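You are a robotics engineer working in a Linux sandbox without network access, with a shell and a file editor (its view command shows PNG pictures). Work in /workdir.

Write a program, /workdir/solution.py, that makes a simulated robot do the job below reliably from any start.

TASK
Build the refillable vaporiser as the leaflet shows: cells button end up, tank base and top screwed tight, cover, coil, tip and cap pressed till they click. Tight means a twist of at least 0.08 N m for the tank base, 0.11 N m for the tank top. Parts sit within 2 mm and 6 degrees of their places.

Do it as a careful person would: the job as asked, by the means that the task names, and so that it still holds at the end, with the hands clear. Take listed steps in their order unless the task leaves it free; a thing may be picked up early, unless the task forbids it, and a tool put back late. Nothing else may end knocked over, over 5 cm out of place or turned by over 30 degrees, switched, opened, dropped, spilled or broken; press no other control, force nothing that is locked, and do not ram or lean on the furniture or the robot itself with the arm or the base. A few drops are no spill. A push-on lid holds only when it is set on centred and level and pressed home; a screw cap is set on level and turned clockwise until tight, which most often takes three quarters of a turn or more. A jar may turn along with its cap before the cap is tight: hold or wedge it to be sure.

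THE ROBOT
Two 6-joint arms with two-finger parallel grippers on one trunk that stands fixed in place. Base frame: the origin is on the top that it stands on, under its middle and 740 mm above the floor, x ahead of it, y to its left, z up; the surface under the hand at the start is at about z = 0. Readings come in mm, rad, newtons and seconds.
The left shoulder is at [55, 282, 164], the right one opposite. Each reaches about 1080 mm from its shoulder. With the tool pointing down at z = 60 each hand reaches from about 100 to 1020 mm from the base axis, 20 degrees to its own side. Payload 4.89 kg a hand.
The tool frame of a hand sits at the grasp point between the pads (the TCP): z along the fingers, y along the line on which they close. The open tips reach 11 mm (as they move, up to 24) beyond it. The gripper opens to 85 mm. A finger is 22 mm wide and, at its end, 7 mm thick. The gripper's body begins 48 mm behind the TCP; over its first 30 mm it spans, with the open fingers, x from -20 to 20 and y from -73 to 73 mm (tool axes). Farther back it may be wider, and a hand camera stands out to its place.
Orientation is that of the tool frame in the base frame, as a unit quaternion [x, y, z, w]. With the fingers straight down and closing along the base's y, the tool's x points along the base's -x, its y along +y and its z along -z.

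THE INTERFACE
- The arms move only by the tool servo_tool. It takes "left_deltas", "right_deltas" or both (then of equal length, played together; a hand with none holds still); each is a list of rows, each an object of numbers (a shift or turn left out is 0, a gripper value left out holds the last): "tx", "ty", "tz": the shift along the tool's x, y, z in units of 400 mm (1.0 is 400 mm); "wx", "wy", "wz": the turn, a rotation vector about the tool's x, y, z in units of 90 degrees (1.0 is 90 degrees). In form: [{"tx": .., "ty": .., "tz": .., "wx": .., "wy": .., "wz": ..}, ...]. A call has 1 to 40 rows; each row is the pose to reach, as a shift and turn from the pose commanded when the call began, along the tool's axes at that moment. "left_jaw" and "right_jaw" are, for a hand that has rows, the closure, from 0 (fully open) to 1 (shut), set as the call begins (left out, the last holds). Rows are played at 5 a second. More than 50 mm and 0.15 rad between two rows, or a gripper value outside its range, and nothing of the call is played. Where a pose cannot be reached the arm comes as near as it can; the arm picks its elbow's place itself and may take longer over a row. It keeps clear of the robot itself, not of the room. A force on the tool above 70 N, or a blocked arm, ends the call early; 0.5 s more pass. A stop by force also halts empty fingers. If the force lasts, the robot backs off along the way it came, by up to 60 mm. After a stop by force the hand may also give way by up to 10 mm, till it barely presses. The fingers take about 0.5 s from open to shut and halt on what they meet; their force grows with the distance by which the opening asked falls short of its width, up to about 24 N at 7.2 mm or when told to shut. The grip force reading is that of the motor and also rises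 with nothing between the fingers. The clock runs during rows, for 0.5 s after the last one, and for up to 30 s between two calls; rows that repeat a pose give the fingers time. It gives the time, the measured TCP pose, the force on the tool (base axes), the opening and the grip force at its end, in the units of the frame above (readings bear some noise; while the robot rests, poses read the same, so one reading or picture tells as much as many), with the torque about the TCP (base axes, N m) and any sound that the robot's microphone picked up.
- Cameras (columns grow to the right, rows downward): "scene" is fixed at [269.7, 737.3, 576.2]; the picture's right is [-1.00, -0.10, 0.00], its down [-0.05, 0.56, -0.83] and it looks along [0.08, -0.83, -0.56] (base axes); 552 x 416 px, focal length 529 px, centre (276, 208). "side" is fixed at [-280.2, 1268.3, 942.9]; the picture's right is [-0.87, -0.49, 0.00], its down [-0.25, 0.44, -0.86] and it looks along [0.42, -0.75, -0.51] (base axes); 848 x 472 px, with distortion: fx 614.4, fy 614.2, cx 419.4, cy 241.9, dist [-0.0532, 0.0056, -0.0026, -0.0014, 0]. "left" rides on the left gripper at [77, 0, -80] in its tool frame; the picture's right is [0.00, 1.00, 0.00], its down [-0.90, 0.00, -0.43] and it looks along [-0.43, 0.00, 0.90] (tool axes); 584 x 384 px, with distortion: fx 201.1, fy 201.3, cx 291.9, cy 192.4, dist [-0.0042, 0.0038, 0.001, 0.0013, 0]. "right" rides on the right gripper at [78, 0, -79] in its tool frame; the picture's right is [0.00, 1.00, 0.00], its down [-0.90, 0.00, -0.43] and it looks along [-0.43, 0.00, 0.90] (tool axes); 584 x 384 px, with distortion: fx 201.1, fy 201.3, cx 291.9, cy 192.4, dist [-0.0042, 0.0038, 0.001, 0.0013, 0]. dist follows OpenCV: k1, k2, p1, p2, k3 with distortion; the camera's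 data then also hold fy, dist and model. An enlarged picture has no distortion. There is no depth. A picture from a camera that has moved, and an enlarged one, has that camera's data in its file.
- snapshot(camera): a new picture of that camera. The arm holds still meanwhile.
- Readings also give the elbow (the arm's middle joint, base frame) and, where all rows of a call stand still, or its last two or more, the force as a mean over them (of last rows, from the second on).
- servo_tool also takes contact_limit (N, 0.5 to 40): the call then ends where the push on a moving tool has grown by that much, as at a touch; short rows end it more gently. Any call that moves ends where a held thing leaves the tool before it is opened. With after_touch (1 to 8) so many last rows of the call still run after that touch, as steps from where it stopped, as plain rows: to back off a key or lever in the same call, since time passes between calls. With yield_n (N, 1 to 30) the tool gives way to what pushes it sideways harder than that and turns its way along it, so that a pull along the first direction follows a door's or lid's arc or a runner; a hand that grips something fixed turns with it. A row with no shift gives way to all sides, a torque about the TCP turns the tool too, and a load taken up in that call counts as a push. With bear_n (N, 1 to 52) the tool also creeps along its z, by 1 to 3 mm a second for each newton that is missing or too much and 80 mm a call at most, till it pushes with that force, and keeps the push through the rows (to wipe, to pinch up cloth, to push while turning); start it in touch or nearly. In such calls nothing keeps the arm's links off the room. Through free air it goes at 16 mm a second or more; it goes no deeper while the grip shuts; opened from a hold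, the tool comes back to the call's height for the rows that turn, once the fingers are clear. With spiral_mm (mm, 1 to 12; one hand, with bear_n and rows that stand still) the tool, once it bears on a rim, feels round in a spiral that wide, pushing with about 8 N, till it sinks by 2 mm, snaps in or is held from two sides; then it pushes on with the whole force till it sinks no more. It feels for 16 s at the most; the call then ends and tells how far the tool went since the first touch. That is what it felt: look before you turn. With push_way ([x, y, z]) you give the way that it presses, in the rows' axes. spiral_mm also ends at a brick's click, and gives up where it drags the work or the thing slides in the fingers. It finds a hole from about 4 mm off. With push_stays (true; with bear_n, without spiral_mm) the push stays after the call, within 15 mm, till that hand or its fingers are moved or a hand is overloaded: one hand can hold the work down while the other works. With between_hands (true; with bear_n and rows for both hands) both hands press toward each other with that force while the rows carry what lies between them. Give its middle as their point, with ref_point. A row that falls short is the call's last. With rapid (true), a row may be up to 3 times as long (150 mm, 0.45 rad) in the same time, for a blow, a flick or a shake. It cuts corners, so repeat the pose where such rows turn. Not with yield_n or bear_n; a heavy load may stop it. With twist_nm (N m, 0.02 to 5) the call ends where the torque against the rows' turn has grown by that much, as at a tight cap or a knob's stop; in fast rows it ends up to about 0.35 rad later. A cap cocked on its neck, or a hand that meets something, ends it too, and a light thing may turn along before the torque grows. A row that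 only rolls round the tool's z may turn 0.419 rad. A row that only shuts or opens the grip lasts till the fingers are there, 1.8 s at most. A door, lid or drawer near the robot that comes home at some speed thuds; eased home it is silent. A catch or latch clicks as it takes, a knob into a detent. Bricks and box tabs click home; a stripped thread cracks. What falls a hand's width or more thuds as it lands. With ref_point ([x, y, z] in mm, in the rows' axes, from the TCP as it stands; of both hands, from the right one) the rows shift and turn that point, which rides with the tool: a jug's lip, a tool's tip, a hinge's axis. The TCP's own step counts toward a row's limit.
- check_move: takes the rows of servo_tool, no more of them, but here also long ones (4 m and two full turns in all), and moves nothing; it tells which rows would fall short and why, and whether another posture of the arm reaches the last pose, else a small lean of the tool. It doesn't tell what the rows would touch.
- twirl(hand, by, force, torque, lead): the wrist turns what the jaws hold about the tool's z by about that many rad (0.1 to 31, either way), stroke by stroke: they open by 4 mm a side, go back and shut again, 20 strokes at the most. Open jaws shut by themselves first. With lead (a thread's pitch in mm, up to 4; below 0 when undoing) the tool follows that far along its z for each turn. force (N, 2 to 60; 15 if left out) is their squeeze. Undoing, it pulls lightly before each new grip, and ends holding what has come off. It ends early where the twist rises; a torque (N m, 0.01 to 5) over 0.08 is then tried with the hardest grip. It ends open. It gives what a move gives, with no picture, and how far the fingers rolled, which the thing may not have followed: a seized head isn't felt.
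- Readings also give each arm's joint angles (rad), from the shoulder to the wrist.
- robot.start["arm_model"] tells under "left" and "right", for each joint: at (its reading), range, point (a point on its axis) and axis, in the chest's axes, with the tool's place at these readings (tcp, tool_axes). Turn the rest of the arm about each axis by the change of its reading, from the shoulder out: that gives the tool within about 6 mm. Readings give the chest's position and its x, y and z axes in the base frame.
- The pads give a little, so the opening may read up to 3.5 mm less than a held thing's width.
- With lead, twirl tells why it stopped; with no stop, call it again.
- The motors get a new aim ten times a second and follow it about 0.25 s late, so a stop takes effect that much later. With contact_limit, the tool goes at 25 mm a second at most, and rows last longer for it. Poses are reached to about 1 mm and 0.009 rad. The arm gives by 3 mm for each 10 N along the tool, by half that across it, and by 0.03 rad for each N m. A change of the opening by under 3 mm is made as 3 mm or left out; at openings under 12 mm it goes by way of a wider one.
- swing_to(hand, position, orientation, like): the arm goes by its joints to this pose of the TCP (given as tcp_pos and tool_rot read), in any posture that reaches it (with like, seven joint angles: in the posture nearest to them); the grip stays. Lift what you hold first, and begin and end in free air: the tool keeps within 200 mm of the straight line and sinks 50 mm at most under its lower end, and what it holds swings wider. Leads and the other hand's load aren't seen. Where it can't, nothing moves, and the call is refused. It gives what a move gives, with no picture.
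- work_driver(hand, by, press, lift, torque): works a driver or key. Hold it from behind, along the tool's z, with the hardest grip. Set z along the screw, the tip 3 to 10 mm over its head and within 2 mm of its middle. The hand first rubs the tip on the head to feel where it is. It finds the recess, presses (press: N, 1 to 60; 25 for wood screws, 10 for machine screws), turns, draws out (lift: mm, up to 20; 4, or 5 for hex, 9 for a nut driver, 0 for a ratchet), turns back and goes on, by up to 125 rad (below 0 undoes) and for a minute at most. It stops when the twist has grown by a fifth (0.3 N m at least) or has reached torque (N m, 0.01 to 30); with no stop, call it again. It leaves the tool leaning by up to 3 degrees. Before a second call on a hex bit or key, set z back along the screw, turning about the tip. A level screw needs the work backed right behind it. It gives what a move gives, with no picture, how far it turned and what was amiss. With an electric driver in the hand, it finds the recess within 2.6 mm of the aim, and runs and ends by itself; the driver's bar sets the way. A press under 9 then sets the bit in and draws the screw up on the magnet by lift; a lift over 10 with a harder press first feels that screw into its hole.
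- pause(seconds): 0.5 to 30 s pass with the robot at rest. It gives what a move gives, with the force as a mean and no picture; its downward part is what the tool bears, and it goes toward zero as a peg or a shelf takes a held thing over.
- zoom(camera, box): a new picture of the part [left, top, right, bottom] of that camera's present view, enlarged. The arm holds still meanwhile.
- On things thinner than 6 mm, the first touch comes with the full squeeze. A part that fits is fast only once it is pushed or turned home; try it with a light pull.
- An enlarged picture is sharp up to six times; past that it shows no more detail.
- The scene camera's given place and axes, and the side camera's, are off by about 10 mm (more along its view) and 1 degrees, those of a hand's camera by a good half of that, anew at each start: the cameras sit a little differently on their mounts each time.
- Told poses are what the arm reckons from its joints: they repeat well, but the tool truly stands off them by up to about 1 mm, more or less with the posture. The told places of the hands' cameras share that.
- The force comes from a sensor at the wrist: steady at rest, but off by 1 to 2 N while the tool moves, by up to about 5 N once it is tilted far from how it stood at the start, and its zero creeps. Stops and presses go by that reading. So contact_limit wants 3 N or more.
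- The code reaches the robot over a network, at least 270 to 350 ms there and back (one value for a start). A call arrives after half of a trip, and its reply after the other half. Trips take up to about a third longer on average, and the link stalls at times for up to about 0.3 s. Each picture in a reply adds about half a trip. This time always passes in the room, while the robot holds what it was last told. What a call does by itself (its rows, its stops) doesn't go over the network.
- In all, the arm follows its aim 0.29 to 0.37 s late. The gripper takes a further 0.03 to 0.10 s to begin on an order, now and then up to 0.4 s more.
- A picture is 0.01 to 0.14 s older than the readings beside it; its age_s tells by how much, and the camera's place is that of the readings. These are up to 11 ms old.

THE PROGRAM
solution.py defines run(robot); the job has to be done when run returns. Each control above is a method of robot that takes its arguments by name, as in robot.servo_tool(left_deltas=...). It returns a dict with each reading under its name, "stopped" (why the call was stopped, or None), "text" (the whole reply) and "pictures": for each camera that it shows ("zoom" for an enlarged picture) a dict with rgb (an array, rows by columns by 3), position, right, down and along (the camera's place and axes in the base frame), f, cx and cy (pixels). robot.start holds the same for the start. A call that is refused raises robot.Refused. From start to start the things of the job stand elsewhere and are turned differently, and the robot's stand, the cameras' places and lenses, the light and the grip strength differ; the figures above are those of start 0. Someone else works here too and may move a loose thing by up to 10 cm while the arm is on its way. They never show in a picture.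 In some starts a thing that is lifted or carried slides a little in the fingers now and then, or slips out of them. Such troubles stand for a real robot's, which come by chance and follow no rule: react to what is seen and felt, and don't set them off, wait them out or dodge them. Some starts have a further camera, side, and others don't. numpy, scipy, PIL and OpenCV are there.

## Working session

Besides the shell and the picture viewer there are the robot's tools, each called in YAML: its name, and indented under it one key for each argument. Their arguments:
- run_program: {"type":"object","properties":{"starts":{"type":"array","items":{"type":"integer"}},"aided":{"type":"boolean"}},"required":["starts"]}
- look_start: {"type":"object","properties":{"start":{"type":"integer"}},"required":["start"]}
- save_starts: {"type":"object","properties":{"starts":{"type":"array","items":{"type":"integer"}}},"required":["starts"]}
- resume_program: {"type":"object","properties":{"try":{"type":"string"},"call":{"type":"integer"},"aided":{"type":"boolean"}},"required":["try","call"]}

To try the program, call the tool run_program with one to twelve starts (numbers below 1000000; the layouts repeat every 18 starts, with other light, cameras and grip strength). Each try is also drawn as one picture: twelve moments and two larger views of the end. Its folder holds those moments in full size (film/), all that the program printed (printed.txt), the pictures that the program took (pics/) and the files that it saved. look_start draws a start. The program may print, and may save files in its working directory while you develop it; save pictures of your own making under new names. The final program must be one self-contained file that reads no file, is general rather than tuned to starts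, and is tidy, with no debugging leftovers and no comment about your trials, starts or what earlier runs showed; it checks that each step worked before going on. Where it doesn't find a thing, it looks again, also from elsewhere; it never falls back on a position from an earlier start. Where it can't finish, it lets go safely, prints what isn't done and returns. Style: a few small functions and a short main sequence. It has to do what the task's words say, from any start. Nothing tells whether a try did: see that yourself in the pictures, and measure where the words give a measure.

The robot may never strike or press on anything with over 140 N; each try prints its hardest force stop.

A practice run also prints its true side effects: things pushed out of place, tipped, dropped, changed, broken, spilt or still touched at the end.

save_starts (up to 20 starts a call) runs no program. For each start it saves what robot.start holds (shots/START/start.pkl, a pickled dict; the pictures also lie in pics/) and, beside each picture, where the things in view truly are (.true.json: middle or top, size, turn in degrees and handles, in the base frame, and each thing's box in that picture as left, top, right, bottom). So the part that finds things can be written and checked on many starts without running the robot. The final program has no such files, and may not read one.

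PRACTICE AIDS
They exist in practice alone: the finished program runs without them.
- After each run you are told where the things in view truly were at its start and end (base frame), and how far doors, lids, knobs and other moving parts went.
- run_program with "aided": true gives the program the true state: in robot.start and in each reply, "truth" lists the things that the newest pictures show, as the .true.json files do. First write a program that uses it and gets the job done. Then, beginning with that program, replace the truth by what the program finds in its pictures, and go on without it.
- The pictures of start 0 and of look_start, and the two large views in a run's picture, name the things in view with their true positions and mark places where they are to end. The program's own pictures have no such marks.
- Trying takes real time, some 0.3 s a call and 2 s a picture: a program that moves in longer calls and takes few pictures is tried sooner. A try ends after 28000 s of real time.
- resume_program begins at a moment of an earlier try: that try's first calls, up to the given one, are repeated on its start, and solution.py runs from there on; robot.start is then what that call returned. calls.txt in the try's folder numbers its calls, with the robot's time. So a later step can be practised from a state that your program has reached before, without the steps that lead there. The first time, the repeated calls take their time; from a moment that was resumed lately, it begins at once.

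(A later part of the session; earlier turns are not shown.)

```bash
cd /workdir; ls; wc -l src/*.py
```

```text
dev
layouts.py
pics
runs
shots
solution.py
src
start0
   88 src/10_geometry.py
  214 src/20_parts.py
   86 src/30_arm.py
  259 src/40_vision.py
   82 src/45_chart.py
  212 src/50_motion.py
  199 src/60_planning.py
  122 src/70_looking.py
  196 src/80_skills.py
   80 src/90_main.py
 1538 total
```

```bash
cd /workdir; cat src/10_geometry.py src/20_parts.py src/30_arm.py
```

```text
"""Builds the refillable vaporiser of the leaflet. Lengths are in mm, angles in rad."""
import copy
import itertools
import re
from dataclasses import dataclass, field
from functools import cached_property

import cv2
import numpy as np
from numpy.linalg import inv, norm
from scipy import ndimage
from scipy.optimize import least_squares
from scipy.spatial import cKDTree
from scipy.spatial.transform import Rotation

X, Y, Z = np.eye(3)
DEG = np.pi / 180


class Setback(Exception):
    """A step went wrong in a way that a new look and a new try may mend."""


# ------------------------------------------------------------------ geometry

def vec(*values):
    return np.array(values, float)


def unit(v):
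    return v / (norm(v, axis=-1, keepdims=True) + 1e-12)


def turn(rotation_vector):
    return cv2.Rodrigues(np.asarray(rotation_vector, float))[0]


def rotation_vector(R):
    return Rotation.from_matrix(R).as_rotvec()


def angle_between(a, b):
    return np.arccos(np.clip(unit(a) @ unit(b), -1, 1))


def pose(place=(0, 0, 0), axes=np.eye(3)):
    T = np.eye(4)
    T[:3, :3], T[:3, 3] = axes, place
    return T


def carry(T, points):
    return points @ T[:3, :3].T + T[:3, 3]


def shifted(T, shift):
    return pose(shift) @ T


def turned(T, rotation, pivot):
    return pose(pivot, turn(rotation)) @ pose(-pivot) @ T


def heading(yaw, pitch=0.0):
    """Axes of a tool that points down and leans by pitch, its camera trailing."""
    return turn(yaw * Z) @ turn(-pitch * Y) @ np.diag([-1.0, 1.0, -1.0])


def yaw_of(direction):
    return np.arctan2(direction[1], direction[0])


def circle(count):
    return np.arange(count) * 2 * np.pi / count


def thinned(rows, count):
    """At most so many of the rows, spread evenly but without a pattern."""
    return rows[(np.arange(count) * 0.618034 % 1 * len(rows)).astype(int)] if len(rows) > count else rows


def between(a, b, step, turn_step=0.13):
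    """Poses on the straight way from a to b, without a."""
    shift, rotation = b[:3, 3] - a[:3, 3], rotation_vector(b[:3, :3] @ a[:3, :3].T)
    count = int(max(norm(shift) / step, norm(rotation) / turn_step)) + 1
    return [pose(a[:3, 3] + k * shift, turn(k * rotation) @ a[:3, :3]) for k in np.arange(1, count + 1) / count]


# --------------------------------------------------------------------- parts

class Turned:
    """A solid of revolution. Outside and bore are lists of (radius, height), from below upward."""

    def __init__(self, outside, bore=((0, 0),), at=(0, 0, 0), opaque=True):
        self.outside, self.bore, self.at, self.opaque = vec(*outside), vec(*bore), vec(*at), opaque

    def raised(self, shift):
        return Turned(self.outside, self.bore, self.at + shift, self.opaque)

    def contains(self, points):
        p = points - self.at
        r, z = np.hypot(p[..., 0], p[..., 1]), p[..., 2]
        outer = np.interp(z, self.outside[:, 1], self.outside[:, 0], left=0, right=0)
        return (r < outer) & (r >= np.interp(z, self.bore[:, 1], self.bore[:, 0]))

    def lines(self, eye):
        """Its circles, and its flanks as seen from the eye, as lists of points."""
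        found = []
        for r, z in np.vstack([self.outside, self.bore]):
            a = np.linspace(0, 2 * np.pi, int(6 * r) + 1)
            found.append(np.c_[r * np.cos(a), r * np.sin(a), np.full(len(a), z)])
        eye = eye - self.at
        for (r0, z0), (r1, z1) in zip(self.outside, self.outside[1:]):
            if z1 - z0 > 1.5 and r0 == r1 and r0 < norm(eye[:2]):
                for a in yaw_of(eye) + np.arccos(r0 / norm(eye[:2])) * vec(1, -1):
                    found.append(np.linspace(*(vec(r0 * np.cos(a), r0 * np.sin(a), z) for z in (z0, z1)), int(z1 - z0) + 1))
        return [line + self.at for line in found]

    def skin(self):
        heights = np.union1d(self.outside[:, 1], np.arange(self.outside[0, 1], self.outside[-1, 1], 3))
        rings = np.vstack([self.outside, np.c_[np.interp(heights, self.outside[:, 1], self.outside[:, 0]), heights]])
        return self.at + vec(*[(r * np.cos(a), r * np.sin(a), z) for r, z in rings for a in circle(24)])


class Block:
    """A box between two corners."""
    opaque = True

    def __init__(self, low, high):
        self.low, self.high = vec(*low), vec(*high)

    def raised(self, shift):
        return Block(self.low + shift, self.high + shift)

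    def contains(self, points):
        return ((points > self.low) & (points < self.high)).all(-1)

    def lines(self, eye):
        corners = vec(*itertools.product(*zip(self.low, self.high)))
        return [np.linspace(a, b, int(norm(a - b) / 1.5) + 2)
                for a, b in itertools.combinations(corners, 2) if (a != b).sum() == 1]

    def skin(self):
        grid = vec(*itertools.product(*(np.linspace(a, b, int((b - a) / 3) + 2) for a, b in zip(self.low, self.high))))
        return grid[~self.contains(grid)]


def ring(inner, outer, height, chamfer):
    return Turned([(outer - chamfer, 0), (outer, chamfer), (outer, height - chamfer), (outer - chamfer, height)],
                  [(inner + chamfer, 0), (inner, chamfer), (inner, height - chamfer), (inner + chamfer, height)])


def mark(radius, at):
    return Turned([(radius, 0)], at=at, opaque=False)


def outline(pieces, eye, screens=()):
    """The edge points of a shape that the eye can see, and their directions."""
    lines = [line for piece in pieces for line in piece.lines(eye) if len(line) > 1]
    points = np.vstack([(line[1:] + line[:-1]) / 2 for line in lines])
    ways = unit(np.vstack([np.diff(line, axis=0) for line in lines]))
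    rays = points[:, None] + unit(eye - points)[:, None] * np.geomspace(0.5, 70, 28)[:, None]
    hidden = np.zeros(len(points), bool)
    for piece, into in [(piece, np.eye(4)) for piece in pieces] + list(screens):
        if piece.opaque:
            hidden |= piece.contains(carry(into, rays)).any(1)
    return points[~hidden], ways[~hidden]


@dataclass(eq=False)
class Part:
    """A part of the kit. Its frame lies at the middle of its foot, z up as it is built in."""
    name: str
    pieces: list
    colour: str
    seat: tuple = (0, 0, 0)         # where its foot ends, in the body's frame
    width: float = 0                # between the pads
    grip: float = 0                 # height of the fingertips over its foot
    squeeze: float = 9              # by how much the jaws are asked to undercut the width
    slack: float = 3                # how far over its seat it may rest once it has entered
    tamp: float = 0                 # the jaws' opening for pressing it down
    clicks: bool = False
    twist: float = 0                # N m to screw it to
    tilts: tuple = (0, 90, 180)     # degrees, at which it can rest on the bench
    post: float = 0                 # height of the post that it is stored on
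    patches: tuple = ()             # (colour, block) where it has another colour
    place: np.ndarray = None        # its pose on the bench, once it is found
    measured: bool = False          # whether that pose is from a close look
    laid: bool = False              # whether it lies on its seat
    mistaken: list = field(default_factory=list)        # places where it seemed to be and wasn't

    def __post_init__(self):
        self.skin = np.vstack([piece.skin() for piece in self.pieces])
        self.height = self.skin[:, 2].max()
        self.middle = Z * self.height / 2
        self.size = norm(self.skin - self.middle, axis=1).max()
        self.round = not isinstance(self.pieces[0], Block)
        self.seat = vec(*self.seat)
        self.headings = 24 if self.seat[0] == STACK else 2      # at which the fingers can bring it to its seat
        self.silhouettes = {}

    def absorb(self, part):
        self.pieces = self.pieces + [piece.raised(part.seat) for piece in part.pieces]
        self.__post_init__()

    def contains(self, points):
        return np.any([piece.contains(points) for piece in self.pieces], 0)

    def gripped_at(self):
        return (self.grip + fingertip(self.width)) * Z

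    def girth(self):
        """Points on its axis, a millimetre apart, where it is widest."""
        widest = self.skin[np.hypot(*self.skin[:, :2].T) > self.skin[:, 0].max() - .01, 2] if self.round else (0, min(self.height, 58))
        return np.arange(min(widest), max(widest) + .1)[:, None] * Z

    def top(self):
        return carry(self.place, self.skin)[:, 2].max()

    def outposts(self, T):
        """A few points of its skin, at the pose T."""
        return carry(T, thinned(self.skin, 40))

    def resting(self, spot, axes, level=0.0):
        """Its pose with these axes and its middle over the spot."""
        T = pose(vec(*spot[:2], 0) - axes @ self.middle, axes)
        return shifted(T, (level - carry(T, self.skin)[:, 2].min()) * Z)

    def rests(self, spot):
        """The ways in which it may rest at a spot."""
        ways = [(0, 0, self.post)] * (self.post > 0)
        for tilt in self.tilts:
            count = 1 if self.round and tilt % 180 == 0 else 12 if self.size < 30 else 24
            ways += [(yaw, tilt * DEG, 0) for yaw in circle(count)]
        return [self.resting(spot, turn(yaw * Z) @ turn(tilt * (Y if self.round else X)), level) for yaw, tilt, level in ways]

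    def looks(self, eye):
        """For each colour that the eye should see on it, that colour's weight and points; and points just beside it."""
        yaw = yaw_of(eye)
        key = round(angle_between(eye - self.middle, Z), 1), 0 if self.round else round(yaw * 6) / 6
        if key not in self.silhouettes:
            self.silhouettes[key] = self.silhouette(turn(key[1] * Z) @ turn(key[0] * Y))
        groups, beside = self.silhouettes[key]
        spin = turn((key[1] - yaw) * self.round * Z)
        return [(colour, weight, group @ spin) for colour, weight, group in groups], beside @ spin

    def silhouette(self, axes):
        steps = np.linspace(-1.25, 1.25, 41) * self.size
        plane = steps[:, None, None] * axes[:, 0] + steps[:, None] * axes[:, 1]
        depths = np.linspace(-self.size, self.size, 60)[:, None]
        rays = self.middle + plane[:, :, None] + unit(plane - 260 * axes[:, 2])[:, :, None] * depths
        inside = self.contains(rays)
        hit = inside.any(2)
        points = rays[hit][np.arange(hit.sum()), inside[hit].argmax(1)]
        colours = np.full(len(points), self.colour, object)
        for colour, block in self.patches:
            colours[block.contains(points)] = colour
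        groups = [(colour, np.sqrt(count), thinned(points[colours == colour], 40))
                  for colour in sorted(set(colours) - {None}) if (count := (colours == colour).sum()) > 3]
        beside = ndimage.binary_dilation(hit, iterations=3) & ~ndimage.binary_dilation(hit, iterations=2)
        return groups, thinned(self.middle + plane[beside], 40)


def band(colour, low, high):
    return colour, Block((-50, -50, low), (50, 50, high))


BAYS, STACK = (-28.0, -4.5), 25.8


def make_kit():
    """The body, and the other parts in the leaflet's order."""
    body = [Block((-42, -16, 0), (9, 16, 60)), Block((9.6, -16, 0), (42, 16, 76)),
            mark(11, (STACK, 0, 76)), mark(5.1, (STACK, 0, 76))] + [mark(10.5, (x, 0, 60)) for x in BAYS]
    cell = [Turned([(8.3, 0), (9, .7), (9, 53.5), (9, 59.5), (9, 63.2), (8.3, 64), (7, 64), (4, 64), (4, 65)])]
    cover = [Block((-25.4, -16, 0), (25.4, 16, 15.4))] + [mark(10, (x, 0, 0)) for x in (-12, 12)]
    base = [Turned([(2.4, 0), (3.1, .7), (3.1, 4.5), (15, 4.5), (15, 14), (14.5, 14.5), (12.5, 14.5), (12.5, 21.1), (11.4, 21.5),
                    (11.4, 29.6), (10.5, 30.5)], [(0, 19), (6.2, 19), (6.2, 29.4), (7.3, 30.5)])]
    coil = [Turned([(5.2, 0), (6, .8), (6, 3.3), (6, 4.3), (6, 7), (6, 26), (5.1, 27)], [(0, 20), (3.1, 20), (3.1, 27)])]
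    tube = [Turned([(14, 0), (14, 26)], [(11.6, 0), (11.6, 26)], opaque=False)]
    top = [Turned([(9, 0), (9, 8.5), (11.4, 8.5), (11.4, 12), (15, 12), (15, 23.4), (14.4, 24)],
                  [(7.2, 0), (6.2, 1), (6.2, 9), (0, 9), (0, 17), (5.2, 17), (5.2, 22.9), (6.3, 24)])]
    tip = [Turned([(4.3, 0), (5, .7), (5, 6), (7.5, 6), (7.5, 21.2), (6.7, 22)], [(2.6, 0), (2.6, 21.1), (3.5, 22)])]
    cap = [Turned([(10.25, 0), (10.25, 12.6), (8.8, 14)], [(7.8, 0), (7.8, 12), (0, 12)])]
    cells = [Part(name, cell, "green", (x, 0, 6.3), 18, 55, patches=[band("dark", 53.5, 59.5), band(None, 62, 66)])
             for name, x in zip(("first cell", "second cell"), BAYS)]
    return [
        Part("body", body, "dark", tilts=(0,), patches=[("red", Block((-50, -50, -1), (9, 50, 60))), band(None, 76.5, 200)]),
        *cells,
        Part("cover", cover, "dark", (-16.5, 0, 60), 32, 4, slack=4, clicks=True),
        Part("tank base", base, "grey", (STACK, 0, 71.5), 25, 15.5, slack=6, twist=.15, tilts=(0, 21, 90, 103, 180),
             patches=[band("yellow", -1, 4.4)]),
        Part("air ring", [ring(12.8, 15.3, 7, .5)], "yellow", (STACK, 0, 86), 30.6, 1.2, tamp=26.5, tilts=(0,), post=14),
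        Part("coil", coil, "grey", (STACK, 0, 92), 12, 13, slack=4, clicks=True, patches=[band("yellow", -1, 7)]),
        Part("seal ring", [ring(11.6, 14.4, 3.6, .9)], "orange", (STACK, 0, 93), 28.8, 0, squeeze=1.5, slack=4,
             tamp=25.5, tilts=(0,), post=14),
        Part("tube", tube, "glass", (STACK, 0, 96.6), 28, 12, tamp=20, tilts=(0, 90), patches=[band("table", -1, 25)]),
        Part("tank top", top, "dark", (STACK, 0, 111), 30, 13, slack=7, twist=.17),
        Part("drip tip", tip, "grey", (STACK, 0, 129), 15, 9, slack=4, clicks=True),
        Part("dust cap", cap, "yellow", (STACK, 0, 140), 20.5, 3, squeeze=2.5, slack=6, clicks=True)]


# ------------------------------------------------------- the arms' geometry

SHOULDER = vec(60, -420, 164)
JOINT_LOW = vec(-2.9, -1.55, 0.25, -1.05, 0.35, -2.98)
JOINT_HIGH = vec(2.9, 1.85, 2.78, 4.65, 2.75, 2.98)
MAST = np.array([(0, 0, 15, 58), (0, 0, 55, 45), (60, -420, 0, 76), (60, 420, 0, 76)] + [(x, 0, 88, 30) for x in range(-110, 51, 20)]
                + [(-0.25 * (z - 90), 0, z, 26) for z in range(110, 1000, 25)], float)


def arm_spheres(joints, side):
    """For rows of joint angles: spheres (x, y, z, radius) that fill the arm, and the tool's poses."""
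    pan, lift, elbow, wrist, bend, roll = (angle[:, None] for angle in np.atleast_2d(joints).T)
    out, inward = np.cos(pan) * X + np.sin(pan) * Y, np.cos(pan) * Y - np.sin(pan) * X
    droop = lift + elbow - wrist
    link = np.cos(droop) * out - np.sin(droop) * Z
    along = np.sin(bend) * np.cross(inward, link) + np.cos(bend) * inward
    across = -np.cos(roll) * link - np.sin(roll) * np.cross(along, link)
    upper = 425 * (np.sin(lift) * out + np.cos(lift) * Z)
    fore = 392 * (np.sin(lift + elbow) * out + np.cos(lift + elbow) * Z)
    knee = SHOULDER + 7 * inward + upper
    hub = knee + fore + 127 * inward + 100 * link
    spheres = ([(SHOULDER + k * inward, 66) for k in (0, 70, 140)] + [(SHOULDER - 90 * Z + 0 * out, 64)]
               + [(SHOULDER + 138 * inward + k * upper, 56) for k in np.arange(1, 8) / 8]
               + [(knee + k * inward, 61) for k in (5, 70, 135)] + [(knee + k * fore, 45) for k in np.arange(1, 9) / 9]
               + [(knee + fore + k * inward, 47) for k in (-15, 35, 85, 130)] + [(hub - k * link, 47) for k in (50, 120)]
               + [(hub + k * along, 46) for k in (-15, 35, 85)])
    mirror = vec(1, -side, 1)
    tool = np.tile(np.eye(4), (len(out), 1, 1))
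    tool[:, :3, 0], tool[:, :3, 2], tool[:, :3, 3] = across * mirror, along * mirror, (hub + 242 * along) * mirror
    tool[:, :3, 1] = np.cross(tool[:, :3, 2], tool[:, :3, 0])
    return np.stack([np.c_[at * mirror, np.full(len(out), r)] for at, r in spheres], 1), tool


def joints_for(tool, side, limited=True):
    """The joint angles (elbow up) for a pose of the tool, or None."""
    mirror = vec(1, -side, 1)
    across, along = tool[:3, 0] * mirror, tool[:3, 2] * mirror
    hub = tool[:3, 3] * mirror - 242 * along - SHOULDER
    reach = np.sqrt(max(hub[0] ** 2 + hub[1] ** 2 - 134 ** 2, 0))
    pan = yaw_of(hub) - np.arctan2(134, reach)
    out, inward = vec(np.cos(pan), np.sin(pan), 0), vec(-np.sin(pan), np.cos(pan), 0)
    droop = np.arctan2(-along @ out, -along[2])
    link = np.cos(droop) * out - np.sin(droop) * Z
    far, high = reach - 100 * np.cos(droop), hub[2] + 100 * np.sin(droop)
    elbow = np.arccos(np.clip((far ** 2 + high ** 2 - 425 ** 2 - 392 ** 2) / (2 * 425 * 392), -1, 1))
    lift = np.arctan2(far, high) - np.arctan2(392 * np.sin(elbow), 425 + 392 * np.cos(elbow))
    roll = np.arctan2(-across @ np.cross(along, link), -across @ link)
    joints = vec(pan, lift, elbow, lift + elbow - droop, angle_between(along, inward), roll)
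    return joints if not limited or (reach > 60 and (joints > JOINT_LOW).all() and (joints < JOINT_HIGH).all()) else None


def fingertip(opening):
    """How far the fingertips reach beyond the grasp point."""
    return np.sqrt(57.5 ** 2 - (opening / 2 - 5.7) ** 2) - 33


def pad_spheres(opening):
    return vec(*[(x, side * (opening / 2 + 3.4), fingertip(opening) - back, 3.8)
                 for x in (-7.5, -2.5, 2.5, 7.5) for side in (-1, 1) for back in (3.5, 9, 15, 24, 33)])


def hand_spheres(opening):
    """Camera, palm and finger links, in the tool's frame."""
    y, z = opening / 2, fingertip(opening)
    half = ([(0, 25, -68, 24), (0, 54, -84, 22)] + [(x, y + 10, z - back, 6) for x in (-3, 3) for back in (19, 27, 35)]
            + [(0, y + 16 + k * (40 - y), z - 48 - k * (z + 16), 16) for k in (0, .33, .67, 1)]
            + [(x, y + 8, z - 52, 13) for x in (-8, 8)])
    return vec((83, 0, -92, 33), (50, 0, -125, 18), (0, 0, -120, 44), (0, 0, -88, 40),
               *half, *[(x, -y, z, r) for x, y, z, r in half])


def finger_blocks(opening):
    y, z = opening / 2, fingertip(opening)
    return [Block((-11.5, low, -60), (11.5, low + 12, z + .5)) for low in (y - .3, -y - 11.7)]


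def spheres_at(tools, spheres):
    places = np.einsum("nij,kj->nki", tools[:, :3, :3], spheres[:, :3]) + tools[:, None, :3, 3]
    return np.dstack([places, np.broadcast_to(spheres[:, 3], places.shape[:2])])


def gap_between(a, b):
    """The least gap between two sets of spheres, for each row."""
    return (norm(a[..., :, None, :3] - b[..., None, :, :3], axis=-1) - a[..., :, None, 3] - b[..., None, :, 3]).min((-1, -2))
```

```bash
cd /workdir; cat src/40_vision.py src/45_chart.py
```

```text
# ------------------------------------------------------------------ pictures

LENS_LEAN = 25.5 * DEG
LOOKING_DISTANCE, LOOKING_OPENING = 215, 45
NOMINAL_MOUNT = pose((77, 0, -80), turn(-LENS_LEAN * Y) @ turn(np.pi / 2 * Z))
HUES = {"red": (-34, 16), "orange": (-4, 9), "yellow": (18, 11), "green": (125, 28)}     # degrees: middle, half width


def ramp(value, nothing, all_of_it):
    return np.clip((value - nothing) / (all_of_it - nothing), 0, 1)


def sample(image, pixels):
    flat = np.resize(pixels.astype(np.float32).reshape(-1, 2), (pixels.size // 2048 + 1, 1024, 2))
    values = cv2.remap(image, flat, None, cv2.INTER_LINEAR, borderMode=cv2.BORDER_REPLICATE)
    return values.reshape(-1, *image.shape[2:])[:pixels.size // 2].reshape(*pixels.shape[:-1], *image.shape[2:])


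def tints(rgb):
    """How warm, how green and how light each pixel is. The first two don't change with the exposure."""
    red, green, blue = np.moveaxis(np.log(cv2.GaussianBlur(np.float32(rgb), (0, 0), 0.8) + 10), -1, 0)
    return red - blue, green - (red + blue) / 2, (red + green + blue) / 3


def colour_maps(rgb, table_tint, pixels_per_mm):
    """For each colour's name, how clearly each pixel shows it, from 0 to 1."""
    warm, green, light = tints(rgb)
    hue, vivid = np.arctan2(green, warm) / DEG, ramp(np.hypot(warm, green), .15, .3)
    maps = {name: vivid * ramp(abs(hue - middle), half + 3, half - 3) for name, (middle, half) in HUES.items()}
    table = ramp(warm / table_tint[0], .5, .7) * ramp(abs(green - table_tint[1]), .16, .1) * ramp(light, 3.4, 3.7)
    blurred = cv2.GaussianBlur(light, (0, 0), max(0.8, 0.5 * pixels_per_mm))
    window, fringe = (np.ones((int(mm * pixels_per_mm) | 1,) * 2, np.uint8) for mm in (7, 5))
    ridge = cv2.morphologyEx(blurred, cv2.MORPH_TOPHAT, window)
    glass = ramp(ridge, .025, .08) * (cv2.erode(table, fringe) > .3)
    grey = np.clip(1 - table - sum(maps.values()), 0, 1)
    lighter = light - np.percentile(light[table >= min(table.max(), .9)], 70)
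    dark = np.maximum(grey * ramp(lighter, .3, .1), ramp(lighter, -.6, -.9) * (1 - maps["green"]) * (1 - maps["red"]))
    maps.update(table=table, glass=glass, grey=grey, dark=dark)
    return {name: np.uint8(255 * values) for name, values in maps.items()}


class View:
    """A picture from a hand's camera, with the robot as it stood at that time."""

    def __init__(self, picture, hand):
        self.rgb, self.focal = np.asarray(picture["rgb"]), picture["f"]
        self.centre = vec(picture["cx"], picture["cy"]) - 0.5
        self.hand, self.tool, self.opening = hand, hand.tool, hand.opening
        self.screens = np.vstack([hand.spheres(), hand.other.spheres(), MAST])
        self.size = vec(*self.rgb.shape[1::-1])
        self.blurs = {}

    @property
    def camera(self):
        return self.tool @ self.hand.mount

    @cached_property
    def maps(self):
        return colour_maps(self.rgb, self.hand.bench.tint, self.focal / max(self.camera[2, 3], 200))

    @cached_property
    def unscreened(self):
        """A coarse mask of the pixels in which the robot doesn't show."""
        grid = np.moveaxis(np.mgrid[0:self.size[1]:4, 0:self.size[0]:4][::-1], 0, -1)
        rays = unit(np.dstack([(grid - self.centre) / self.focal, np.ones(grid.shape[:2])]))
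        middles, radii = carry(inv(self.camera), self.screens[:, :3]), self.screens[:, 3] + 3
        outside = norm(middles, axis=1) > radii + 5
        limits = np.sqrt(norm(middles[outside], axis=1) ** 2 - radii[outside] ** 2)
        return np.float32((rays @ middles[outside].T < limits).all(-1))

    def screen(self, spheres=np.zeros((0, 4))):
        """Adds spheres through which it doesn't see, and has the mask drawn anew."""
        self.screens = np.vstack([self.screens, spheres])
        vars(self).pop("unscreened", None)

    def pixels(self, in_camera):
        return self.centre + self.focal * in_camera[..., :2] / np.maximum(in_camera[..., 2:], 1)

    def project(self, points):
        return self.pixels(carry(inv(self.camera), points))

    def shows(self, pixels):
        return ((pixels > 1) & (pixels < self.size - 2)).all(-1)

    def shows_freely(self, pixels):
        return self.shows(pixels) & (sample(self.unscreened, pixels / 4) > .9)

    def share(self, colour, pixels):
        return sample(self.maps[colour], pixels) / np.float32(255)

    def colours(self, pixels, blur):
        if blur not in self.blurs:
            self.blurs[blur] = cv2.GaussianBlur(np.sqrt(self.rgb + np.float32(8)) * 20, (0, 0), blur)
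        return sample(self.blurs[blur], pixels)

    def trace(self, pieces, in_camera):
        """The visible edge points of a shape, their pixels and their normals in the picture."""
        screens = [(block, self.hand.mount @ in_camera) for block in finger_blocks(self.opening)]
        points, ways = outline(pieces, inv(in_camera)[:3, 3], screens)
        pixels = self.pixels(carry(in_camera, points))
        normals = unit(self.pixels(carry(in_camera, points + 0.1 * ways)) - pixels)[:, ::-1] * (1, -1)
        return points, pixels, normals

    def nearest_edges(self, pixels, normals, reach):
        """How far along each normal the nearest clear edge lies, and how clear it is (0 to 1)."""
        steps = np.arange(-reach - 1, reach + 1.1, 0.5)
        rays = pixels[:, None] + normals[:, None] * steps[:, None]
        profile = sum(self.colours(rays + k * normals[:, None, ::-1] * (1, -1), 1.0) for k in (-1.5, 0, 1.5)) / 3
        slope = norm(profile[:, 2:] - profile[:, :-2], axis=2)
        before, at, after, steps = slope[:, :-2], slope[:, 1:-1], slope[:, 2:], steps[2:-2]
        clear = ((at >= before) & (at > after)) * at ** 2 / (at ** 2 + 9)
        best = np.arange(len(at)), np.argmax(clear * at ** 0.25 * np.exp(-(steps / reach) ** 2), 1)
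        finer = 0.25 * (after - before)[best] / np.maximum((2 * at - before - after)[best], 1e-6)
        return steps[best[1]] + np.clip(finer, -.25, .25), clear[best] * self.shows(pixels)


# ------------------------------------------------------------ fitting shapes

class Sight:
    """How a part at about a given pose should show in a view. It rates stacks of poses near that one, from 0 to 1."""

    def __init__(self, view, part, T):
        self.view, self.part, self.in_camera = view, part, inv(view.camera) @ T

    @cached_property
    def edges(self):
        points, _, normals = self.view.trace(self.part.pieces, self.in_camera)
        return thinned(points, 120), thinned(normals, 120)

    @cached_property
    def looks(self):
        return self.part.looks(inv(self.in_camera)[:3, 3])

    def pixels(self, points, poses):
        poses = inv(self.view.camera) @ poses
        return self.view.pixels(points @ poses[:, :3, :3].transpose(0, 2, 1) + poses[:, None, :3, 3])

    def rate_edges(self, poses, grain):
        points, normals = self.edges
        if len(points) < 10:
            return np.zeros(len(poses))
        pixels = self.pixels(points, poses)
        blur = max(1.0, round(0.5 * grain * self.view.focal / norm(self.in_camera[:3, 3])))
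        across, along = (norm(self.view.colours(pixels + way * blur, blur) - self.view.colours(pixels - way * blur, blur), axis=-1)
                         for way in (normals, normals[:, ::-1] * (1, -1)))
        return (np.maximum(across - along, 0) / (across + 6) * self.view.shows(pixels)).mean(1)

    def rate_colours(self, poses):
        def share(colour, points):
            return self.view.share(colour, self.pixels(points, poses)).mean(1)
        groups, beside = self.looks
        if not groups or not len(beside):
            return np.zeros(len(poses))
        logs = [np.log(share(colour, points) + .02) for colour, _, points in groups]
        within = np.exp(np.average(logs, 0, [weight for _, weight, _ in groups]))
        return within * (1 - share(self.part.colour, beside))


def around(T, pivot, reach, count, turns=(0,), axes=(X, Y)):
    """A stack of poses near T: shifted within reach along two axes, and turned about the third."""
    steps = np.linspace(-reach, reach, count)
    shifts = np.zeros((count * count, 4, 4))
    shifts[:, :3, 3] = vec(*itertools.product(steps, steps)) @ vec(*axes)
    return np.vstack([turned(T, angle * np.cross(*axes), carry(T, pivot)) + shifts for angle in turns])


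def search(views, part, T, reach, turning=0.0, by_colour=True, axes=(X, Y)):
    """The pose near T, in the plane of two axes, at which the part's edges and colours fit best, and its rating."""
    sights = [Sight(view, part, T) for view in views]
    while reach > 0.4:
        poses = around(T, part.middle, reach, 7, np.unique(np.linspace(-turning, turning, 5)), axes)
        ratings = np.mean([sight.rate_edges(poses, reach / 3) * (sight.rate_colours(poses) if by_colour else 1)
                           for sight in sights], 0)
        T, reach, turning = poses[ratings.argmax()], reach / 2.5, turning / 2.5
    return T, ratings.max()


def nudged(T, change, pivot=np.zeros(3)):
    """T after a shift and a turn (three numbers each, in the outer axes) about one of its own points."""
    return shifted(turned(T, change[3:6], carry(T, pivot)), change[:3])


def fit(views, part, guess, leeway, frame=np.eye(4), lowest=-1):
    """Lays the part's edges, from a height upward, on those of the pictures, within a leeway along the frame's axes.
    Returns its pose, and the share of its edges that the pictures bear out."""
    def placed(x):
        return frame @ nudged(inv(frame) @ guess, x * leeway, part.middle)

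    def misfit(x):
        rows, T = [x], placed(x)
        for view, points, edges, normals, clear in matches:
            miss = ((view.project(carry(T, points)) - edges) * normals).sum(1)
            rows.append(clear * miss / np.sqrt((1 + abs(miss)) * len(miss) / 150))
        return np.concatenate(rows)
    x = np.zeros(6)
    for reach in (6, 4, 2.5, 2):
        matches, borne = [], [[0]]
        for view in views:
            traced = view.trace(part.pieces, inv(view.camera) @ placed(x))
            points, pixels, normals = (rows[traced[0][:, 2] > lowest] for rows in traced)
            if len(points) > 10:
                offsets, clear = view.nearest_edges(pixels, normals, reach)
                matches.append((view, points, pixels + normals * offsets[:, None], normals, clear))
                borne.append(clear * (abs(offsets) < 1.3))
        x = least_squares(misfit, x, max_nfev=8).x
    return placed(x), np.concatenate(borne).mean()


def views_of(views, point, radius):
    """The views that show a ball round the point most nearly."""
    rim = point + radius * np.vstack([np.eye(3), -np.eye(3)])
    whole = [view for view in views if view.shows_freely(view.project(rim)).sum() >= 5]
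    return sorted(whole, key=lambda view: norm(view.camera[:3, 3] - point))[:4]


def identify(views, part, spots, reach):
    """The ways in which the part may rest near one of the spots, with their ratings, best first."""
    guesses = []
    for spot in spots:
        chosen = views_of(views, vec(*spot[:2], part.height / 2), part.size / 2)
        for T in part.rests(spot) if chosen else ():
            poses = around(T, part.middle, reach, int(np.clip(reach * 12 / part.size, 7, 17)) | 1)
            ratings = np.mean([Sight(view, part, T).rate_colours(poses) for view in chosen], 0)
            guesses.append((ratings.max() * len(chosen) / (len(chosen) + .7), poses[ratings.argmax()], chosen))
    guesses.sort(key=lambda guess: -guess[0])
    found, tried, axis = [], [], 2 if part.round else 0
    for first, T, chosen in guesses:
        alike = any(norm((T - S)[:2, 3]) < part.size / 2 and abs(T - S)[2].max() < .01 and T[:3, axis] @ S[:3, axis] > .9
                    for S in tried)
        if first > guesses[0][0] / 2.5 and not alike and len(tried) < 40:
            tried.append(T)
            upright = abs(T[2, 2]) > .99 and part.round
            T, rating = search(chosen, part, T, 3 + part.size / 12, 0 if upright else min(.3, 10 / part.size))
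            doubts = sum(norm(T[:2, 3] - spot[:2]) < 20 for spot in part.mistaken) + 0.4 * (T[2, 2] < .99)
            found.append((T, rating * 0.6 ** doubts * len(chosen) / (len(chosen) + .7)))
    return sorted(found, key=lambda pair: -pair[1]) or [(None, 0.0)]


def calibrate(hand, views, part, spot):
    """Finds how the camera sits on the hand, from where the views see the middle of a part that stands near the spot.
    Returns the part's pose and the number of views that agree on it."""
    def misfit(x, height):
        hand.mount = nudged(NOMINAL_MOUNT, x[:6] * vec(5, 5, 6, .01, .01, .01))
        misses = [(view.project(x[6:]) - pixel) / view.focal * 1e5 / norm(view.camera[:3, 3] - x[6:]) for view, pixel in seen]
        return np.r_[x[:6], np.ravel(misses) / np.sqrt(1 + np.ravel(misses) ** 2 / 8), (x[8] - height[0]) / height[1]]
    seen = []
    for view in views:
        T, rating = identify([view], part, [spot], 20)[0]
        if rating > .1:
            seen.append((view, view.project(carry(fit([view], part, T, vec(3, 3, 10, 0, 0, 0), view.camera)[0], part.middle))))
    x = least_squares(misfit, np.r_[np.zeros(6), spot[:2], 10], args=[(10, 30)]).x
    T = min(part.rests(x[6:]), key=lambda T: abs(carry(T, part.middle)[2] - x[8]))
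    result = least_squares(misfit, x, args=[(carry(T, part.middle)[2], .3)])
    misses = misfit(result.x, (0, 1))[6:-1].reshape(-1, 2)
    for view in views:
        view.screen()
    return shifted(T, (result.x[6:] - x[6:]) * (1, 1, 0)), (norm(misses, axis=1) < 1.6).sum()


# ------------------------------------------------------- charting the bench

def grid(step):
    """Points of the bench top, by x and y."""
    x, y = np.mgrid[-120:800:step, -760:640:step].astype(np.float32)
    return np.dstack([x, y, 0 * x])


def gather(views, colour, points):
    """For each view, how clearly it shows the colour at each point; NaN where it doesn't show the point."""
    shown = np.full((len(views), *points.shape[:-1]), np.nan, np.float32)
    for view, values in zip(views, shown):
        pixels = view.project(points)
        free = view.shows_freely(pixels)
        values[free] = view.share(colour, pixels[free])
    return shown


def table_tint(views):
    points = grid(10)[18:48, 45:105]
    pixels = [(view, (seen := view.project(points))[view.shows_freely(seen)]) for view in views]
    return np.median(np.vstack([sample(np.dstack(tints(view.rgb)[:2]), at) for view, at in pixels]), 0)


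def table_behind(views, points):
    """How clearly any view sees the table through each point; NaN where none shows the point."""
    return np.fmax.reduce(gather(views, "table", points))


def chart_room(bench, views):
    """Finds the bench's edges and the leaflets that lean on it."""
    top = grid(4)
    seen = table_behind(views, top)
    table = ndimage.binary_opening(seen > .5, np.ones((7, 7)))
    bench.front_edge = top[table.sum(1) > .6 * np.isfinite(seen).sum(1), 0, 0].min() + 8
    bench.back_wall = top[table.sum(1) > 10, 0, 0].max() - 12
    bench.right_wall = top[0, table.sum(0) > 10, 1].min() + 12
    holes = sum(table_behind(views, top + z * vec(BOARD_SLOPE, 0, 1)) > .5 for z in (15, 40, 70, 100, 140, 180))
    board = (table_behind(views, top + 2 * Z) < .5) & (holes < 2) & (top[..., 0] > 300)
    board = ndimage.binary_opening(board, np.ones((3, 5)))
    board = ndimage.binary_propagation(ndimage.binary_opening(board, np.ones((3, 45))), mask=board)
    edge = np.where(board, top[..., 0] - 3, 2000).min(0)
    edge[edge > ndimage.minimum_filter1d(edge, 41) + 40] = 2000       # shade beside a leaflet
    bench.rows, bench.board_edge = top[0, :, 1], ndimage.minimum_filter1d(edge, 7)


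def distance_to(parts, points):
    """How far each point lies from the parts, seen from above."""
    shadows = [carry(part.place, part.skin)[:, :2] for part in parts if part.place is not None]
    return cKDTree(np.vstack(shadows + [vec(0, 0)])).query(points[..., :2], distance_upper_bound=200)[0]


def chart_clutter(bench, views):
    """Finds what else stands on the bench, layer by layer: space is free where a view sees the table through it."""
    for view, part in itertools.product(views, bench.parts):
        if part.place is not None:
            view.screen(np.insert(part.outposts(part.place), 3, part.size / 6, axis=1))
    top, clutter = grid(4), []
    taken = (table_behind(views, top + 2 * Z) < .5) & bench.holds(top)
    from_robot = np.min([norm(top - foot * (1, 1, 0), axis=2) for foot in (0 * X, SHOULDER, SHOULDER * (1, -1, 1))], 0)
    allowed = ndimage.binary_dilation(taken, iterations=3) & (distance_to(bench.parts, top) > 9) & (from_robot > 115)
    taken = ndimage.binary_opening(taken & allowed, np.ones((2, 2)))
    for height in (2, 8, 14, 20, 28, 38, 50, 65, 80, 95, 110, 125):
        taken = ndimage.binary_dilation(taken) & allowed
        taken[taken] = np.nan_to_num(table_behind(views, top[taken] + height * Z), nan=height < 25) < .5
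        clutter.append(top[taken] + height * Z)
    bench.clutter = np.vstack(clutter)


def likely_spots(bench, views, part, colour):
    """The places where the views agree on a patch of a colour of the part that no other part accounts for."""
    points = grid(3)
    spread = min(part.size / 2.2, 12) / 3
    score = np.zeros(points.shape[:2], np.float32)
    for height in {part.height if colour == "glass" else 8 if part.size < 50 else 30, part.post + 3 if part.post else 8}:
        shown = gather(views, colour, points + height * Z)
        mean = np.nansum(shown, 0) / (np.isfinite(shown).sum(0) + .5)
        score = np.maximum(score, ndimage.gaussian_filter(mean, spread) - ndimage.gaussian_filter(mean, 2.5 * spread))
    peaks = (score == ndimage.maximum_filter(score, 7)) & (score > 0.01) & bench.holds(points) & (points[..., 1] < 470)
    spots = points[peaks][np.argsort(-score[peaks])]
    return spots[distance_to([other for other in bench.parts if other is not part], spots) > 8]
```

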